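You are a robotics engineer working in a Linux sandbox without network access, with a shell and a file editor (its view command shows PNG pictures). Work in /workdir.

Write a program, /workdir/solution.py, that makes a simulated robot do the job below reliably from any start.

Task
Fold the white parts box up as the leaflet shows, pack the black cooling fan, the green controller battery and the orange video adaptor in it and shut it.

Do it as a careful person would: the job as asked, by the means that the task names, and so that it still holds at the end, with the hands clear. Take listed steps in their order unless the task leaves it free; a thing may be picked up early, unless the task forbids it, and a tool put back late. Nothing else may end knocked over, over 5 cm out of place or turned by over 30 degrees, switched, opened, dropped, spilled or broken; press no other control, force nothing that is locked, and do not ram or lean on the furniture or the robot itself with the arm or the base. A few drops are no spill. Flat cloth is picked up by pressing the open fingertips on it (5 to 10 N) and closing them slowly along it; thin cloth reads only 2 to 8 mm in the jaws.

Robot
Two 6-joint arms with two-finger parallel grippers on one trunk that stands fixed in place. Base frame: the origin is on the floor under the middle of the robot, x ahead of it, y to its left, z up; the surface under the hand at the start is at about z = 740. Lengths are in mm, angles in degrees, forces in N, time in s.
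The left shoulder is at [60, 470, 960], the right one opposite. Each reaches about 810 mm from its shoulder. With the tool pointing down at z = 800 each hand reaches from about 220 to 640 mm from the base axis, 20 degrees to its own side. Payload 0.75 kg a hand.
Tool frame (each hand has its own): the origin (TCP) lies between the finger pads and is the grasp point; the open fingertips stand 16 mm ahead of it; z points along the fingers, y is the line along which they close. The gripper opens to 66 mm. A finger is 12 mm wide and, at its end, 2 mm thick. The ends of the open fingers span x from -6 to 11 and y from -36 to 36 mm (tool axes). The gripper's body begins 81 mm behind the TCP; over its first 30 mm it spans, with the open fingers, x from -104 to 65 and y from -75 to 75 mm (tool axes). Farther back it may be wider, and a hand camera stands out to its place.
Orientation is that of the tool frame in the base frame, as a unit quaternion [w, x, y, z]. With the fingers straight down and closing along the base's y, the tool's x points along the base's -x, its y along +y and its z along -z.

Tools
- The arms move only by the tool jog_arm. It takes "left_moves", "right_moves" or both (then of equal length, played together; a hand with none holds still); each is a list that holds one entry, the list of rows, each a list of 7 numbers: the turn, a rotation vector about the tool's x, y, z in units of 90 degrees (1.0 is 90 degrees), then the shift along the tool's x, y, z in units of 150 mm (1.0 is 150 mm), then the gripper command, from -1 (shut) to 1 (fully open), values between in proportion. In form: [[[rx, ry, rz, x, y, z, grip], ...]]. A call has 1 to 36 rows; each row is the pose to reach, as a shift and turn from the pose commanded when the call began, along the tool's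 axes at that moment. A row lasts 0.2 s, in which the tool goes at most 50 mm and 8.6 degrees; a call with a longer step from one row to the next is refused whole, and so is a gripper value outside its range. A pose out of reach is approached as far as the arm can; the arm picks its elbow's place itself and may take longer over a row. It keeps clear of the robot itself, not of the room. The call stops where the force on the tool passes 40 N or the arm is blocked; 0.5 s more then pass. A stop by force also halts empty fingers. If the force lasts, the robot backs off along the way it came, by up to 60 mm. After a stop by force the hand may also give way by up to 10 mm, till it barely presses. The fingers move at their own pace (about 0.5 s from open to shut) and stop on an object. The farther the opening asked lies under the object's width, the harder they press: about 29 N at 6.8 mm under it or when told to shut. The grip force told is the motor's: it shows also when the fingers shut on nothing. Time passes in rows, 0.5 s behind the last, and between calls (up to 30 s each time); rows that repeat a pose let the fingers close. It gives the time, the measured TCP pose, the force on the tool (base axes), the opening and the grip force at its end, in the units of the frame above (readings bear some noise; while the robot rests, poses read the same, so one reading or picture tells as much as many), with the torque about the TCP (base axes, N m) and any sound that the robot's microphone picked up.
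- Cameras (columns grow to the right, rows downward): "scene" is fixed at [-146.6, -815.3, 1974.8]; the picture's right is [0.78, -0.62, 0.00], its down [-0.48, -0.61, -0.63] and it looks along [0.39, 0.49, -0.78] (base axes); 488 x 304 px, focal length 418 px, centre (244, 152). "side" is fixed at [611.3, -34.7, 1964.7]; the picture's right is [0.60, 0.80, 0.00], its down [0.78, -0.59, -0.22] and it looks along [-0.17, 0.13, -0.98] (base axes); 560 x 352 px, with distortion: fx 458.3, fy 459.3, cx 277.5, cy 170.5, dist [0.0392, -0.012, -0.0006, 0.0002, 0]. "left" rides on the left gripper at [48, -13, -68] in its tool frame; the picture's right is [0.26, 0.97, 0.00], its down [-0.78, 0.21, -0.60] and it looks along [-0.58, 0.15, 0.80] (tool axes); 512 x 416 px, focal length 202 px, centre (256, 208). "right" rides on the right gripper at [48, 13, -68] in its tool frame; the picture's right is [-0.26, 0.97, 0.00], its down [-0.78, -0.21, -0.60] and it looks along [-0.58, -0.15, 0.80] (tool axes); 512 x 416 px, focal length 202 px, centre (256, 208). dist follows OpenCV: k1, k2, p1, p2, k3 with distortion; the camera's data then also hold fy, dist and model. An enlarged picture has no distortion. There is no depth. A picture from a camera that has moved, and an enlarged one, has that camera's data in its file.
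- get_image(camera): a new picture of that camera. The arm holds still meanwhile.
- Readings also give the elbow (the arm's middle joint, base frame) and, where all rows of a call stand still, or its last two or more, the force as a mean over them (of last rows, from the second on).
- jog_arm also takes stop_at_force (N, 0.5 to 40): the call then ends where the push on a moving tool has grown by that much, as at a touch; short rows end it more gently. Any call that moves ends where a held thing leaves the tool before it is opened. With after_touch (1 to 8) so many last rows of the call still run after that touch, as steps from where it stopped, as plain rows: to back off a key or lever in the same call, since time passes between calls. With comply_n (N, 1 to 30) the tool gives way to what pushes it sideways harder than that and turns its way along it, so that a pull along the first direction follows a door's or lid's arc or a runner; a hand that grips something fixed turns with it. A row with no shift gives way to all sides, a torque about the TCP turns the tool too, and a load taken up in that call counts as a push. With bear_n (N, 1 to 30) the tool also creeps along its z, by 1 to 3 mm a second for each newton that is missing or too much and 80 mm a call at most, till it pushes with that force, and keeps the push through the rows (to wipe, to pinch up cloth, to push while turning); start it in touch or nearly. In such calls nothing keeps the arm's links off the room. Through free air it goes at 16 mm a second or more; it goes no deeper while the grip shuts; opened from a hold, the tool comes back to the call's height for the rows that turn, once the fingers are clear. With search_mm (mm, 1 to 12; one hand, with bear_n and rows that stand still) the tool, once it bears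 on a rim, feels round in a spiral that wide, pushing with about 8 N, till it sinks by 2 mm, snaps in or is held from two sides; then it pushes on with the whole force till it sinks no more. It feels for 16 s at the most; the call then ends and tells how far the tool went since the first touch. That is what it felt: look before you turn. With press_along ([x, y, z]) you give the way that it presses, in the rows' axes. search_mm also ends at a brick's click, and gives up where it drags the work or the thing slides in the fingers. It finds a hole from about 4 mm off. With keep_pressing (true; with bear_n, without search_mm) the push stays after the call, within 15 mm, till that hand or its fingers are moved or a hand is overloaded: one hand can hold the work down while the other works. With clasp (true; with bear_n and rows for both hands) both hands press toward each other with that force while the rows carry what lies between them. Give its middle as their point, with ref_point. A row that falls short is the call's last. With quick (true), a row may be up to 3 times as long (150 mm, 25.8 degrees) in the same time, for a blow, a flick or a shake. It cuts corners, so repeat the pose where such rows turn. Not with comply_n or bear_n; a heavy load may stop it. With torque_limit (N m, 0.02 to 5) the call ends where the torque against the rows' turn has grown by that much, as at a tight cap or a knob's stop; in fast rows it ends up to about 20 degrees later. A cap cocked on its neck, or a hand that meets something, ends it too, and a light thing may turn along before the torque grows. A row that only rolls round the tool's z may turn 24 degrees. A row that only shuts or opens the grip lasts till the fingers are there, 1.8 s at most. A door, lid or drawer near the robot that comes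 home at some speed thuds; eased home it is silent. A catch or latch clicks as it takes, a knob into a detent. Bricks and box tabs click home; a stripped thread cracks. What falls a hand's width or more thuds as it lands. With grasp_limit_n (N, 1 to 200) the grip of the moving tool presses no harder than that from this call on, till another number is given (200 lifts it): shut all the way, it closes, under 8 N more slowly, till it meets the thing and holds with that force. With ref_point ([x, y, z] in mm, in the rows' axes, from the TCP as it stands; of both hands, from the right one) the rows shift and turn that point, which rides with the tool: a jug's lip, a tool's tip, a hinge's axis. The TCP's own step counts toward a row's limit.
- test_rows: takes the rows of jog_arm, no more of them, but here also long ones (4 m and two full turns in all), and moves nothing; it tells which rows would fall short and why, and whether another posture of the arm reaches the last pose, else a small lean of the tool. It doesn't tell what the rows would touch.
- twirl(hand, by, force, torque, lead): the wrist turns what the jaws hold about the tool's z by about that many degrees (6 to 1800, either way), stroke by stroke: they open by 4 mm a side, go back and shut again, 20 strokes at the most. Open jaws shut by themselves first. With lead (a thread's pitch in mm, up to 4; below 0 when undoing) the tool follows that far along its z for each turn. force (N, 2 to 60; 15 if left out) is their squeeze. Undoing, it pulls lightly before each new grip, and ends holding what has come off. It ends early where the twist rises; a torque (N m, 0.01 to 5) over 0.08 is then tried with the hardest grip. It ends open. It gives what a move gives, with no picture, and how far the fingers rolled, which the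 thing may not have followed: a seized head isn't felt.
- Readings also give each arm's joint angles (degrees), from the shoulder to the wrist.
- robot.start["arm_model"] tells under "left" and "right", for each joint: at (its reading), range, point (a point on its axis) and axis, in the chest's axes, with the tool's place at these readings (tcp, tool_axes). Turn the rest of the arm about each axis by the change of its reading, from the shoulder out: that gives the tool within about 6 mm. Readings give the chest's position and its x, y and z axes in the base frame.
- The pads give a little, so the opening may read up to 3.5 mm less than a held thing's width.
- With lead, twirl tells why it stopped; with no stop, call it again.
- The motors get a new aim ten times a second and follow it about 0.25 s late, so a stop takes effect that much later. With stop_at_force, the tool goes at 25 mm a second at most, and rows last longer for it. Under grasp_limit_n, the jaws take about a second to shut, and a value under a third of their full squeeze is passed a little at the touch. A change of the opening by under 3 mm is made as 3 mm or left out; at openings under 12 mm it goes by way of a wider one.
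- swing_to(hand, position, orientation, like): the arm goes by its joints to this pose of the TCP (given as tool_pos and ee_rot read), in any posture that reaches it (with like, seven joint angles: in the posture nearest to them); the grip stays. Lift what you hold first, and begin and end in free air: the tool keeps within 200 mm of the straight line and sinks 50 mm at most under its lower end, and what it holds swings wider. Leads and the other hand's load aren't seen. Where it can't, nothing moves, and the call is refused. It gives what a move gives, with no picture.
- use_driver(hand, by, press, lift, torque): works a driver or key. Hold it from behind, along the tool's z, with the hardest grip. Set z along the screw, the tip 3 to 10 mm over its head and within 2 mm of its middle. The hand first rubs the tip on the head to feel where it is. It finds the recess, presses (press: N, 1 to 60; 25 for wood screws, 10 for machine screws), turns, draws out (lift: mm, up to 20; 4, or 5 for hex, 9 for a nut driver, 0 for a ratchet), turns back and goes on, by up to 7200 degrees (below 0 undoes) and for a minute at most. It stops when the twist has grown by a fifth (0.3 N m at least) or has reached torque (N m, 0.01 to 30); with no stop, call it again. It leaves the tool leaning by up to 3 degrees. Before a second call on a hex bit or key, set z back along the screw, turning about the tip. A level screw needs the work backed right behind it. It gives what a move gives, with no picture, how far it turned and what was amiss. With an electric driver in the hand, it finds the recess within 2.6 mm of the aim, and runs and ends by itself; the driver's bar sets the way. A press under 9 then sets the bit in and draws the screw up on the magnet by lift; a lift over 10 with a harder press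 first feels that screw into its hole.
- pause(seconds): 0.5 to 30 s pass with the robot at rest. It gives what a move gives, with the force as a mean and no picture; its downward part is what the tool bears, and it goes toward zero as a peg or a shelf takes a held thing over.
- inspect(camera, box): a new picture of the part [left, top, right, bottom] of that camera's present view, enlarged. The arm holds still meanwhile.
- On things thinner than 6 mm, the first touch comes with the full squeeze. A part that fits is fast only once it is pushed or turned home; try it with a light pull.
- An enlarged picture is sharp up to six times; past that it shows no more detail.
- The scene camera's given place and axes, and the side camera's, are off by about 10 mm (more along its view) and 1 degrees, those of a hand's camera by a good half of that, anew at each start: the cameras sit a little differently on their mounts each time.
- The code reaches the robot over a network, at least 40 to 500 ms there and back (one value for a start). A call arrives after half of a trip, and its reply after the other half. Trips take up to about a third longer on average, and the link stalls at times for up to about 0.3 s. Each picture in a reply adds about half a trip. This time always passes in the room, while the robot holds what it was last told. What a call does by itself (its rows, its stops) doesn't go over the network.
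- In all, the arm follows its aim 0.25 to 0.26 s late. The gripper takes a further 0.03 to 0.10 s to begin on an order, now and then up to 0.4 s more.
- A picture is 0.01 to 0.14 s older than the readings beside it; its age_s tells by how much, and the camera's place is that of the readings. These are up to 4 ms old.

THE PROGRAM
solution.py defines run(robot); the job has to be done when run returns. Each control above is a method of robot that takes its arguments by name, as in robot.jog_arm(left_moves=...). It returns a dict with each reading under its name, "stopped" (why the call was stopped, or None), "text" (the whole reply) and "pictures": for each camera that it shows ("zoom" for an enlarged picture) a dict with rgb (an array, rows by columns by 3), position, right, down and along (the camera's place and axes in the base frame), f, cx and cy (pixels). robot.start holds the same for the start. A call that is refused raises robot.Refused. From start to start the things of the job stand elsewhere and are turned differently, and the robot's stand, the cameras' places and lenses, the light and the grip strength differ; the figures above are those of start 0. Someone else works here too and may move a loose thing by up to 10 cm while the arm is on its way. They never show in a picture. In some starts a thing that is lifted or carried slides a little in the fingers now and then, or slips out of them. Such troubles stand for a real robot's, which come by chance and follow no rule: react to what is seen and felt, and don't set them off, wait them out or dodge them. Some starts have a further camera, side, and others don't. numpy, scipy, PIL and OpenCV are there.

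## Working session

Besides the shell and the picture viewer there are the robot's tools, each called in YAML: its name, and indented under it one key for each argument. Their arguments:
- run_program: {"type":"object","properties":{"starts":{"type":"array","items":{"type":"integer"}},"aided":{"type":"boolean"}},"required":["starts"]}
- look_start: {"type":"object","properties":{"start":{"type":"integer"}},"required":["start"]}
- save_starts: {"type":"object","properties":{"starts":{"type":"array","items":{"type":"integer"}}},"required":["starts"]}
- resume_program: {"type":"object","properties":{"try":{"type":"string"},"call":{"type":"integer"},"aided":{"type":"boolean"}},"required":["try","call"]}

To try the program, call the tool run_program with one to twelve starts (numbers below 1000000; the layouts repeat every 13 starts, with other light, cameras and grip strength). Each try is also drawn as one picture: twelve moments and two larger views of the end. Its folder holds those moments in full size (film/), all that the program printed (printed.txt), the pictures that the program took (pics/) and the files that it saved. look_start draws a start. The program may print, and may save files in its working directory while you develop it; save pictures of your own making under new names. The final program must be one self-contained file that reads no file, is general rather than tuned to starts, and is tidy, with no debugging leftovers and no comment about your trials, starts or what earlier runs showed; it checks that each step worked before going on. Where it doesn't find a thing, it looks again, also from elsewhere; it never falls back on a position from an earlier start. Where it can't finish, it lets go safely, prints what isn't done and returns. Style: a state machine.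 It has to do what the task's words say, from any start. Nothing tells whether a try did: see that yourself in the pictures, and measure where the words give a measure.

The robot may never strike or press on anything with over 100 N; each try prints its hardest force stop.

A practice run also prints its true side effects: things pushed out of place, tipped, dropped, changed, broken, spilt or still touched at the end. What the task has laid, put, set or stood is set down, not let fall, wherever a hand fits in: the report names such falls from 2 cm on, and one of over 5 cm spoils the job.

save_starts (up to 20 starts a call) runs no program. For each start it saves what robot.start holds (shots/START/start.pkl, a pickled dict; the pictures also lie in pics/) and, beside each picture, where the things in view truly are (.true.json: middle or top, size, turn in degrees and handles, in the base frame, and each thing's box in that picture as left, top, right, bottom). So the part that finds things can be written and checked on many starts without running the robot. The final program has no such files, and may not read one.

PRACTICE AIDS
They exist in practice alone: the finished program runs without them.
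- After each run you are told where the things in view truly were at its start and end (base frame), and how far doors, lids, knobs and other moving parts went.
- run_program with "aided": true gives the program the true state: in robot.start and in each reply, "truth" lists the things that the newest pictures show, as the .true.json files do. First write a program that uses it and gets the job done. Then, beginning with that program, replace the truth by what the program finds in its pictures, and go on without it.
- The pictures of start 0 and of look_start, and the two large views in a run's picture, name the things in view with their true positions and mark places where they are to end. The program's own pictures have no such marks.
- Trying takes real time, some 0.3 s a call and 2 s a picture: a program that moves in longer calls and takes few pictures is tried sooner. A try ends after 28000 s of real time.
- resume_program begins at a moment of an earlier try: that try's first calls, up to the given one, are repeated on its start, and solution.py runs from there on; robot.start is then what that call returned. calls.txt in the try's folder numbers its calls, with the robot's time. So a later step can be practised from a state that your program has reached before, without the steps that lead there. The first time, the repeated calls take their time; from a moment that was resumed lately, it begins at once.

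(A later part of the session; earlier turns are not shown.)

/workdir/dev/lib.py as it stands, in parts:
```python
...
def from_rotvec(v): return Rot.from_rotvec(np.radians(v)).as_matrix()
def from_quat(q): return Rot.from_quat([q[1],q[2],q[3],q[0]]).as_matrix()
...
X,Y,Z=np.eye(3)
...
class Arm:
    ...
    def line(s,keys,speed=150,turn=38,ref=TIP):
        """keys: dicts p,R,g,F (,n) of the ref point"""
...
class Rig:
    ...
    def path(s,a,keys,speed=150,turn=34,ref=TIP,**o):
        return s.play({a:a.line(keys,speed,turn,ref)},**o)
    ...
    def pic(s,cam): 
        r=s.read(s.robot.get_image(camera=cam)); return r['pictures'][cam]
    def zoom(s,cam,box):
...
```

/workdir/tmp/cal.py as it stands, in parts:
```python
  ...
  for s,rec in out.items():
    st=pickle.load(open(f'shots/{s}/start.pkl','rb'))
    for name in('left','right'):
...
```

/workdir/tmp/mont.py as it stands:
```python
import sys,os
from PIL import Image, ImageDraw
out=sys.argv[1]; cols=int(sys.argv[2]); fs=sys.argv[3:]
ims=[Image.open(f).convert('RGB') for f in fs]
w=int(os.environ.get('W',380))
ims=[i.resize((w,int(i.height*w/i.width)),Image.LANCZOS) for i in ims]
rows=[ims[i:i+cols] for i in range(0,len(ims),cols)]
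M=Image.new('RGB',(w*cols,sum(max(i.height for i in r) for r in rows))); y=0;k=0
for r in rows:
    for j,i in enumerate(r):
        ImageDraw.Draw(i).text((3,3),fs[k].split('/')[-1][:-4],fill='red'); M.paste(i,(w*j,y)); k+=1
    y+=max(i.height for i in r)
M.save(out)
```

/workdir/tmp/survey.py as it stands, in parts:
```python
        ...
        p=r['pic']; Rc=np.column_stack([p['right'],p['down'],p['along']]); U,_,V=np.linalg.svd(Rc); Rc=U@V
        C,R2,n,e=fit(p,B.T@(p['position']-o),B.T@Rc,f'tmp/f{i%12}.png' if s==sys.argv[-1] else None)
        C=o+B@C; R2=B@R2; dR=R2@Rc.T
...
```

View /workdir/tmp/m.png

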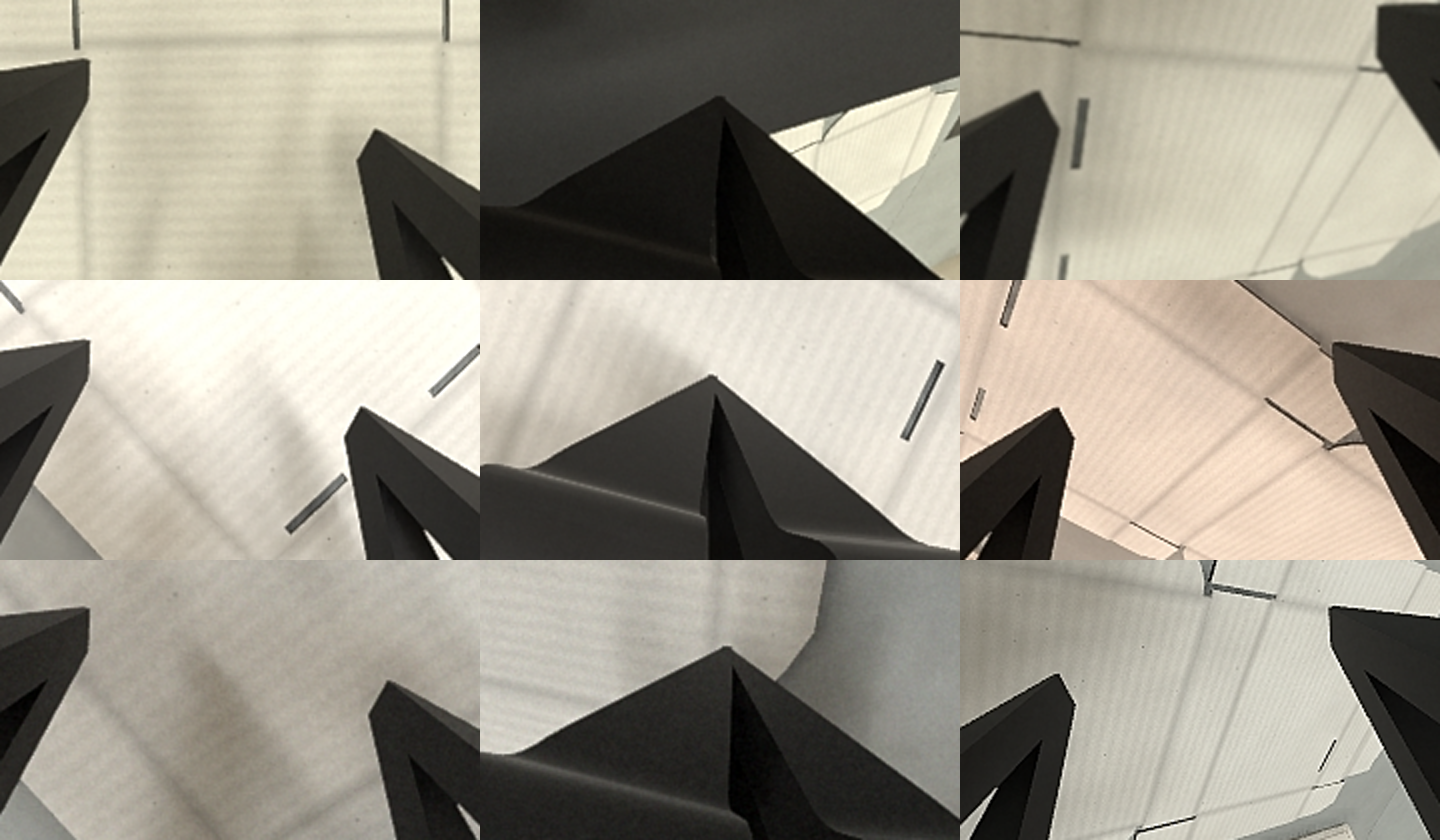

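View /workdir/tmp/m2.png

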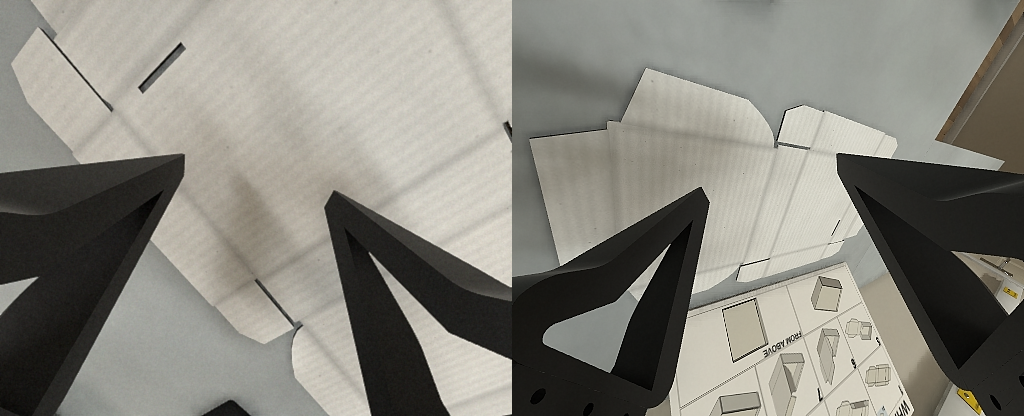

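```bash
cd /workdir; cat > tmp/t.py <<'EOF'
import pickle,numpy as np,cv2
ims=[]
for s in range(13):
    st=pickle.load(open(f'shots/{s}/start.pkl','rb')); p=st['pictures']['scene']
    xs=np.arange(100,900,2.6); ys=np.arange(750,-450,-2.6)
    P=np.stack(np.broadcast_arrays(xs[None,:],ys[:,None],741.),-1)-p['position']
    d=P@np.column_stack([p['right'],p['down'],p['along']])
    u=d[...,0]/d[...,2]*p['f']+p['cx']-.5; v=d[...,1]/d[...,2]*p['f']+p['cy']-.5
    im=cv2.remap(p['rgb'],u.astype('f4'),v.astype('f4'),cv2.INTER_CUBIC)
    for x in(200,400,600,800): cv2.line(im,(int((x-100)/2.6),0),(int((x-100)/2.6),8),(255,0,0),1)
    for y in(-400,-200,0,200,400,600): cv2.line(im,(0,int((750-y)/2.6)),(8,int((750-y)/2.6)),(255,0,0),1)
    cv2.putText(im,str(s),(12,22),0,.6,(255,0,0),2); ims.append(im); print(s,np.round(p['position']),p['f'],p['rgb'].shape,list(st['pictures']),[k for k in p if k in('dist','fy','model')])
ims+=[ims[0]*0]*2
cv2.imwrite('tmp/m.png',np.vstack([np.hstack(ims[i:i+5]) for i in(0,5,10)])[...,::-1])
EOF
python3 tmp/t.py
```

```text
0 [-147. -815. 1975.] 417.6 (304, 488, 3) ['scene', 'right', 'left', 'side'] []
1 [ 266.  838. 1332.] 364.5 (304, 488, 3) ['scene', 'right', 'left', 'side'] []
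2 [ 202. 1133. 1488.] 417.6 (304, 488, 3) ['scene', 'right', 'left', 'side'] []
3 [ 219.  856. 1380.] 378.4 (304, 488, 3) ['scene', 'right', 'left', 'side'] []
4 [-318. 1277. 1760.] 417.6 (304, 488, 3) ['scene', 'right', 'left', 'side'] []
5 [ 336.  817. 1336.] 328.6 (304, 488, 3) ['scene', 'right', 'left', 'side'] []
6 [  59. -384. 1887.] 417.6 (304, 488, 3) ['scene', 'right', 'left', 'side'] []
7 [ 128.  801. 1353.] 329.8 (304, 488, 3) ['scene', 'right', 'left', 'side'] []
8 [ 809. -444. 1399.] 327.6 (304, 488, 3) ['scene', 'right', 'left', 'side'] []
9 [ 209.  672. 1353.] 337.8 (304, 488, 3) ['scene', 'right', 'left', 'side'] []
10 [ 228.  845. 1437.] 301.9 (304, 488, 3) ['scene', 'right', 'left', 'side'] []
11 [ 236. 1071. 1652.] 417.6 (304, 488, 3) ['scene', 'right', 'left', 'side'] []
12 [-144. 1489. 1739.] 417.6 (304, 488, 3) ['scene', 'right', 'left', 'side'] []
```

View /workdir/tmp/m.png

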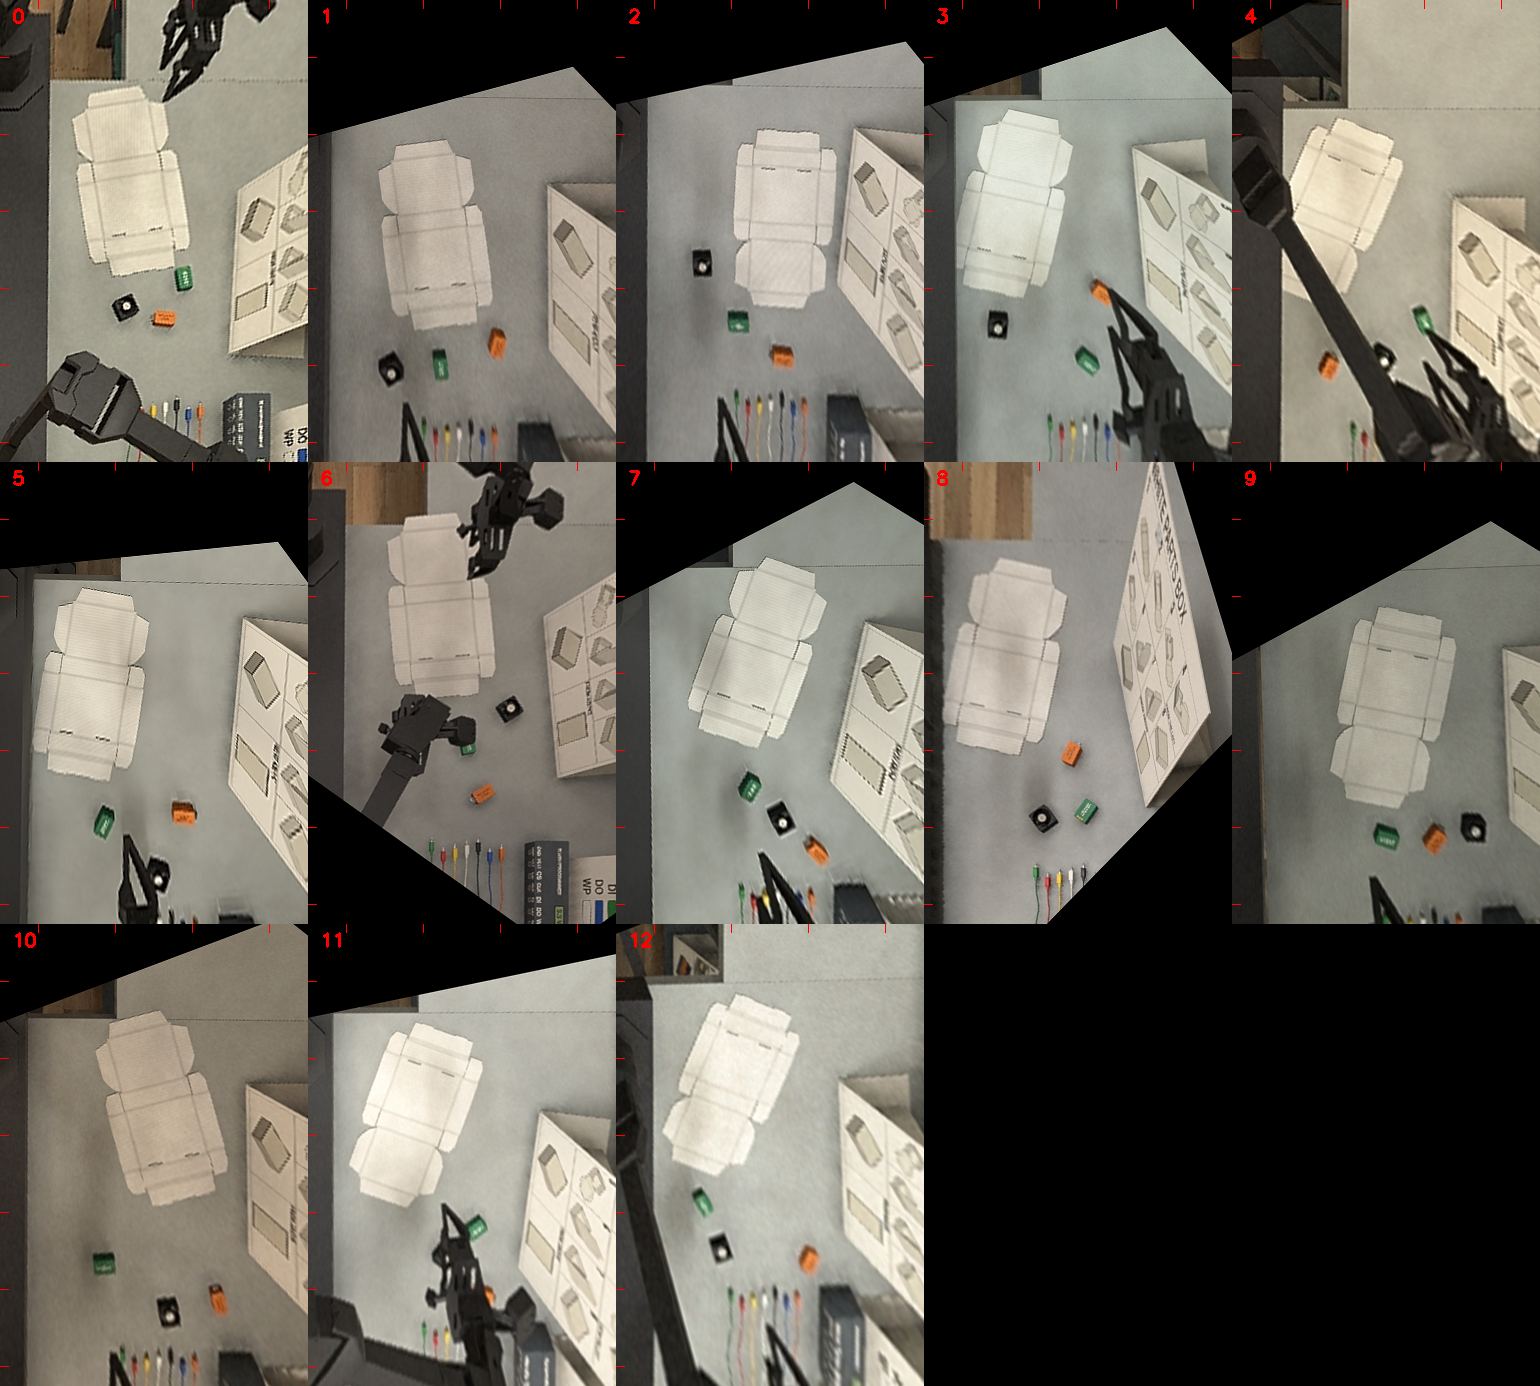

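```bash
cd /workdir; ls runs/024_start1/pics/*.png runs/021_start1/pics/*.png; W=512 python3 tmp/mont.py tmp/m.png 3 $(ls runs/024_start1/pics/*left.png | grep -v /000) $(ls runs/021_start1/pics/*left.png | grep -v /000) runs/024_start1/film/05* runs/024_start1/film/07*
```

```text
runs/021_start1/pics/000_left.png
runs/021_start1/pics/000_right.png
runs/021_start1/pics/000_scene.png
runs/021_start1/pics/000_side.png
runs/021_start1/pics/007_scene.png
runs/021_start1/pics/070_left.png
runs/021_start1/pics/071_scene.png
runs/024_start1/pics/000_left.png
runs/024_start1/pics/000_right.png
runs/024_start1/pics/000_scene.png
runs/024_start1/pics/000_side.png
runs/024_start1/pics/007_scene.png
runs/024_start1/pics/031_left.png
runs/024_start1/pics/032_scene.png
runs/024_start1/pics/061_left.png
runs/024_start1/pics/062_scene.png
runs/024_start1/pics/090_left.png
runs/024_start1/pics/091_scene.png
runs/024_start1/pics/096_scene.png
```

View /workdir/tmp/m.png

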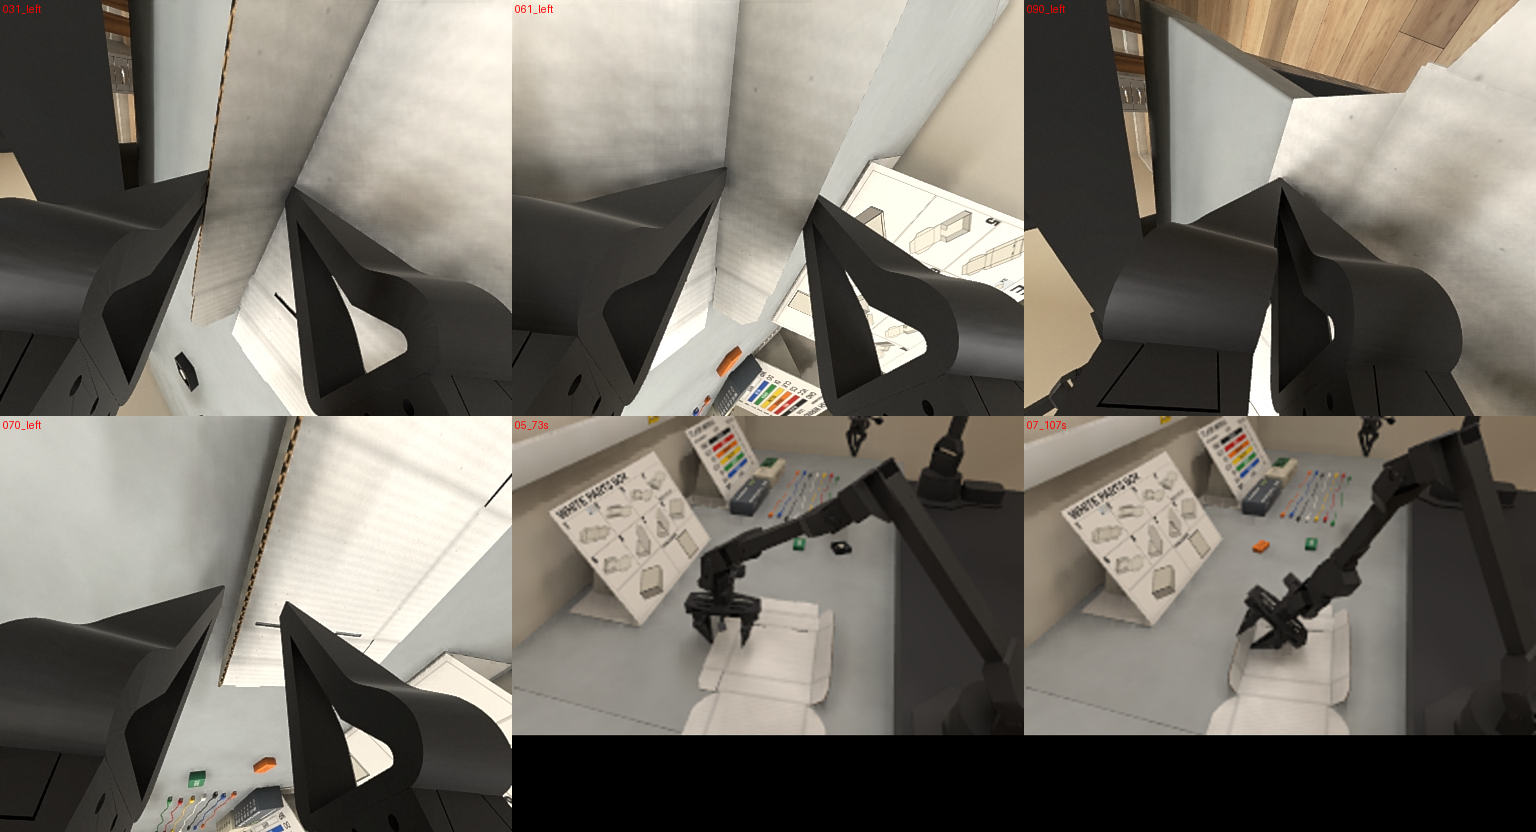

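```bash
cd /workdir; cat > tmp/fing.py <<'EOF'
import sys; sys.path.insert(0,'dev')
from lib import *
from scipy.ndimage import map_coordinates
from scipy.optimize import least_squares
np.set_printoptions(precision=3)
def nominal(pic,p,R):
    Rc=np.column_stack([pic['right'],pic['down'],pic['along']]); U,_,V=np.linalg.svd(Rc); return R.T@(pic['position']-p),R.T@U@V
cams=[]
for s in (0,1,2,3,6):
    rec=pickle.load(open(f'runs/022_start{s}/rec.pkl','rb'))
    for k in(0,12):
        r=rec[k]; cams.append(dict(n=f"{s}{r['arm'][0]}",m=nominal(r['pic'],r['p'],r['R']),pics=[(rec[k+i]['pic'],w) for i,w in((0,66),(1,66),(2,66),(3,33),(4,0),(7,66))]))
for s in (4,5,7,8,9,10,11,12):
    st=pickle.load(open(f'shots/{s}/start.pkl','rb'))
    for h in('left','right'):
        pic=st['pictures'][h]; cams.append(dict(n=f'{s}{h[0]}',m=nominal(pic,np.array(st[h+'_tool_pos']),from_quat(st[h+'_ee_rot'])),pics=[(pic,66)]))
print(cams[0]['m'],cams[1]['m'])
def model(G,w):
    x1,x2,t,ab,ac,bc=G; P=[];T=[];IN=[]
    for k in(-1,1):
        ins=np.array([0,k*(w/2+2),6.])
        def add(p,d): P.append([p[0],k*(w/2+p[1]),p[2]]); T.append([d[0],k*d[1],d[2]]); IN.append(ins)
        for l in np.arange(2,30,1.5): add((x1+ac*l,t+bc*l,16-l),(ac,bc,-1))
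        if w>20:
            for x in np.linspace(x2+1.5,x1-1.5,6): add((x,0,16),(1,0,0))
            for l in np.arange(2,30,1.5): add((x2-ab*l,0,16-l),(-ab,0,-1))
    return np.array(P),np.array(T),np.array(IN)
def pr(P,m,x):
    d=(P-m[0]-x[:3])@(from_rotvec(x[3:])@m[1]); return d[:,:2]/d[:,2:]*202+[255.5,207.5]
G=np.array([5,-4,1,.3,.3,.4]); Xs=np.zeros((len(cams),6))
for c in cams: c['g']=[cv2.GaussianBlur(p['rgb'].astype('f4').mean(2),(0,0),.7) for p,_ in c['pics']]
for rng in(14,14,10,6,3,2,2):
    obs=[]
    for i,c in enumerate(cams):
        for g,(p,w) in zip(c['g'],c['pics']):
            P,T,IN=model(G,w); q=pr(P,c['m'],Xs[i]); t=pr(P+T*.2,c['m'],Xs[i])-q; t/=np.linalg.norm(t,axis=1)[:,None]; n=np.c_[t[:,1],-t[:,0]]
            n*=np.sign(((q-pr(IN,c['m'],Xs[i]))*n).sum(1))[:,None]
            s=np.arange(-rng-1,rng+1.01,.125); pts=q[:,None]+n[:,None]*s[None,:,None]; v=map_coordinates(g,[pts[...,1],pts[...,0]],order=1)
            gr=v[:,8:]-v[:,:-8]; j=gr.argmax(1); ok=(gr.max(1)>20)&(j>0)&(j<gr.shape[1]-1); obs.append((i,w,ok,q+n*s[4:-4][j][:,None],n))
    def f(z):
        G=z[:6]; X=z[6:].reshape(-1,6); M={w:model(G,w)[0] for w in(0,33,66)}
        return np.concatenate([((pr(M[w],cams[i]['m'],X[i])-tg)*n).sum(1)[ok] for i,w,ok,tg,n in obs]+[(X/[3,3,3,.6,.6,.6]*.5).ravel()])
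    r=least_squares(f,np.r_[G,Xs.ravel()],loss='soft_l1',f_scale=max(.4,rng/4),max_nfev=8); G=r.x[:6]; Xs=r.x[6:].reshape(-1,6); print(rng,G,np.median(np.abs(r.fun)))
np.set_printoptions(precision=1)
for c,x in zip(cams,Xs): print(c['n'],x)
print(Xs.mean(0),Xs.std(0))
ims=[]
for i,k in((0,2),(0,3),(3,2),(3,4)):
    c=cams[i]; p,w=c['pics'][k]; im=cv2.resize(p['rgb'][130:270,120:400],None,fx=2.5,fy=2.5)
    for q in (pr(model(G,w)[0],c['m'],Xs[i])+.5-[120,130])*2.5: cv2.circle(im,(int(q[0]),int(q[1])),1,(255,0,0),-1)
    ims.append(im)
cv2.imwrite('tmp/m.png',np.vstack([np.hstack(ims[:2]),np.hstack(ims[2:])])[...,::-1])
EOF
time python3 tmp/fing.py
```

```text
(array([ 46.954, -11.311, -67.329]), array([[ 0.255, -0.778, -0.575],
       [ 0.967,  0.202,  0.156],
       [-0.005, -0.595,  0.803]])) (array([ 47.156,  11.908, -68.637]), array([[-0.257, -0.776, -0.576],
       [ 0.966, -0.205, -0.155],
       [ 0.002, -0.597,  0.802]]))
14 [ 6.37  -3.89   1.21   0.188  0.224  0.352] 1.2203831376919532
14 [ 7.569 -3.086 -0.07   0.16   0.216  0.385] 0.28285433957940564
10 [ 7.304 -3.269 -0.224  0.159  0.221  0.389] 0.2527654901348174
6 [ 7.452 -3.047 -0.198  0.163  0.222  0.383] 0.2480169551288216
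3 [ 7.045 -3.413 -0.149  0.164  0.224  0.38 ] 0.24497632173986078
2 [ 6.904 -3.525 -0.137  0.166  0.224  0.38 ] 0.24356526665610323
2 [ 6.908 -3.521 -0.13   0.166  0.224  0.38 ] 0.24591976445236305
0l [ 1.1  2.1  1.7  2.2 -0.1  0.6]
0r [-10.7  -7.5   8.9  -2.   -0.1  -0.9]
1l [ 2.9  2.9 -1.6  1.4  0.5  0.2]
1r [ 0.8 -4.4 -0.9 -1.2  0.6 -0.9]
2l [-3.7  1.5  4.9  1.6  0.1  0.7]
2r [ 0.8 -2.2 -3.1 -1.   0.1 -0.3]
3l [-8.6  2.  12.5  1.3 -0.4 -0.2]
3r [ 5.7  0.  -3.8 -1.4  0.7 -0.7]
6l [ 6.3  2.3 -6.   1.6  0.2  0.1]
6r [ 4.2 -3.2  0.7 -1.  -0.7 -0.6]
4l [-7.5  7.   3.8  1.2 -0.   0.7]
4r [ 0.9 -2.8  1.3 -1.6 -0.4 -0.5]
5l [-1.2  1.  -9.2  2.4 -0.4  0.8]
5r [-6.7 -4.   5.1 -1.5 -0.7 -0.8]
7l [-1.9  6.4  2.7  1.3  0.1 -0.1]
7r [-1.5 -2.1 -6.  -2.2  0.1 -0.5]
8l [-6.3  3.1  1.1  2.4 -0.4  1.2]
8r [ 3.4 -5.3 -2.7 -1.7 -0.2 -0.8]
9l [ 2.2  4.2 -2.9  1.2 -0.1  0.7]
9r [-0.9 -5.1 -7.2 -0.9 -0.7 -0.2]
10l [ 4.6  4.5 -6.6  1.5  0.5  0.4]
10r [ 5.4  0.9 -4.  -2.3  0.1 -1.4]
11l [-0.5  0.3 -4.2  1.9 -0.3  0.7]
11r [-6.4 -2.1  4.7 -1.9 -0.3 -1.5]
12l [-0.3  5.3 -0.7  1.3  0.1  0.2]
12r [ 3.1 -5.1 -5.1 -1.2  0.   0.1]
[-0.6 -0.  -0.6  0.1 -0.1 -0.1] [4.6 3.9 5.1 1.6 0.4 0.7]
real	0m23.601s
user	0m31.446s
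sys	0m0.440s
```

View /workdir/tmp/m.png

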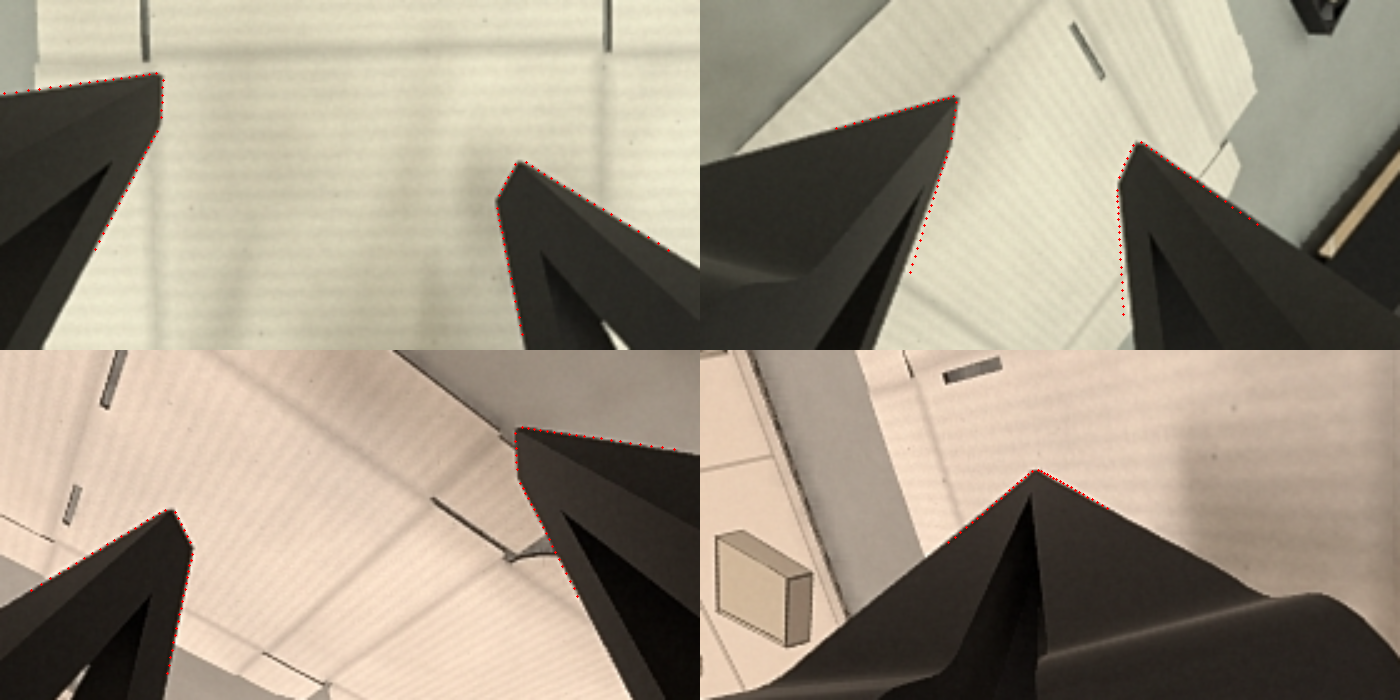

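```bash
cd /workdir; sed -i 's/x1,x2,t,ab,ac,bc=G/x1,x2,t,ab,ac,bc,bb,y0=G/; s/add((x2-ab\*l,0,16-l),(-ab,0,-1))/add((x2-ab*l,y0+bb*l,16-l),(-ab,bb,-1))/; s/add((x,0,16),(1,0,0))/add((x,y0,16),(1,0,0))/; s/G=np.array(\[5,-4,1,.3,.3,.4\])/G=np.array([7,-3.5,1,.3,.3,.4,.05,0])/; s/G=z\[:6\]; X=z\[6:\]/G=z[:8]; X=z[8:]/; s/G=r.x\[:6\]; Xs=r.x\[6:\]/G=r.x[:8]; Xs=r.x[8:]/; s/print(c\[.n.\],x)/print(c["n"],x,c["m"][0],c["m"][0]+x[:3],rotvec(from_rotvec(x[3:])@c["m"][1]))/' tmp/fing.py; python3 tmp/fing.py | tail -30
```

```text
3 [ 7.154 -3.096  0.288  0.321  0.212  0.414  0.08  -0.001] 0.19829895452053461
2 [ 6.989 -3.232  0.312  0.325  0.213  0.415  0.082  0.003] 0.21273173215265279
2 [ 6.999 -3.226  0.312  0.324  0.213  0.414  0.081  0.006] 0.23096089904326172
0l [ 1.3 -0.5  2.2  1.1 -0.3 -0.1] [ 47.  -11.3 -67.3] [ 48.3 -11.8 -65.1] [-30.5 -24.6  72.2]
0r [-11.4  -5.6  11.1  -0.4  -0.   -0.4] [ 47.2  11.9 -68.6] [ 35.8   6.3 -57.5] [-25.9 -33.1 100.6]
1l [ 3.1  0.7 -1.4  0.5  0.4 -0.4] [ 46.7 -12.3 -68.7] [ 49.9 -11.5 -70.1] [-30.5 -23.7  72.2]
1r [ 1.2 -2.1 -0.5 -0.2  0.4 -0.3] [ 48.4  14.1 -68.1] [ 49.6  12.  -68.6] [-25.6 -32.8 100.7]
2l [-3.7 -0.7  5.4  0.6  0.1  0.2] [ 47.7 -11.8 -68. ] [ 44.  -12.5 -62.6] [-30.5 -24.2  72.5]
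2r [ 1.2 -0.1 -2.7 -0.1 -0.1  0.2] [ 46.7  12.5 -68.6] [ 47.9  12.4 -71.3] [-25.7 -33.3 101. ]
3l [-8.6  0.4 13.   0.4 -0.4 -0.7] [ 48.2 -12.3 -67.6] [ 39.6 -11.9 -54.6] [-31.1 -24.3  71.7]
3r [ 6.1  2.6 -3.2 -0.3  0.4 -0.1] [ 47.7  12.7 -68.4] [ 53.8  15.3 -71.6] [-25.6 -32.9 101.1]
6l [ 6.7  0.2 -5.8  0.8  0.1 -0.4] [ 47.7 -11.4 -67.1] [ 54.3 -11.2 -72.9] [-30.6 -24.2  72. ]
6r [ 4.5 -0.9  1.   0.  -0.8 -0. ] [ 47.6  13.3 -68.7] [ 52.1  12.4 -67.7] [-26.3 -34.  100.7]
4l [-7.7  4.9  4.1  0.2  0.1  0.2] [ 48.1 -13.  -67.9] [ 40.4  -8.  -63.8] [-30.8 -24.1  72.5]
4r [ 0.6  0.5  1.7 -0.1 -0.2  0.4] [ 46.4  12.8 -68.5] [ 47.   13.3 -66.8] [-25.7 -33.6 101.2]
5l [-1.5 -3.  -8.6  0.6 -0.3 -0.1] [ 48.3 -13.1 -68.1] [ 46.8 -16.1 -76.7] [-30.9 -24.5  72. ]
5r [-7.1 -1.3  5.6 -0.1 -0.5 -0.1] [ 46.5  12.6 -68.5] [ 39.4  11.3 -62.9] [-26.2 -33.6 100.7]
7l [-1.8  4.4  2.9  0.3  0.1 -0.6] [ 46.8 -12.4 -67.6] [ 45.   -8.  -64.7] [-30.9 -23.9  71.8]
7r [-2.   1.9 -5.6 -0.5  0.3  0.5] [ 48.1  12.9 -68.2] [ 46.1  14.8 -73.8] [-25.5 -33.  101.5]
8l [-6.9 -0.1  1.6  0.7 -0.   0.4] [ 46.4 -12.8 -68. ] [ 39.5 -13.  -66.4] [-30.5 -24.6  72.6]
8r [ 3.5 -2.  -2.5 -0.3 -0.2  0.1] [ 48.3  12.9 -68.6] [ 51.8  10.9 -71. ] [-26.  -33.3 101.1]
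9l [ 2.5  1.5 -2.7 -0.  -0.2 -0.1] [ 47.9 -11.8 -68. ] [ 50.4 -10.3 -70.6] [-31.2 -24.   72.3]
9r [-1.1 -2.5 -7.2  0.3 -0.4  0.4] [ 47.   11.9 -68.3] [ 45.9   9.4 -75.5] [-25.6 -34.1 101. ]
10l [ 4.7  1.6 -6.6  0.3  0.6 -0.4] [ 48.2 -12.1 -67.8] [ 53.  -10.6 -74.4] [-30.7 -23.6  72. ]
10r [ 4.9  5.7 -3.3 -0.3  0.2 -0. ] [ 47.2  12.  -68.4] [ 52.1  17.7 -71.7] [-25.8 -33.  100.9]
11l [-0.8 -3.8 -3.5  0.1 -0.3 -0.3] [ 46.7 -12.3 -68. ] [ 45.9 -16.2 -71.5] [-31.2 -24.3  72.1]
11r [-6.8  1.3  5.4 -0.2 -0.1 -0.6] [ 48.3  12.4 -68.8] [ 41.6  13.8 -63.4] [-25.9 -33.2 100.3]
12l [-0.1  2.6 -0.4  0.2  0.1 -0.5] [ 48.3 -12.6 -68. ] [ 48.2  -9.9 -68.4] [-31.1 -23.8  71.8]
12r [ 3.4 -2.7 -5.  -0.2 -0.1  0.8] [ 47.1  12.1 -68.3] [ 50.5   9.4 -73.3] [-25.8 -33.5 101.6]
[-0.6  0.1 -0.2  0.1 -0.  -0.1] [4.9 2.6 5.3 0.4 0.3 0.4]
```

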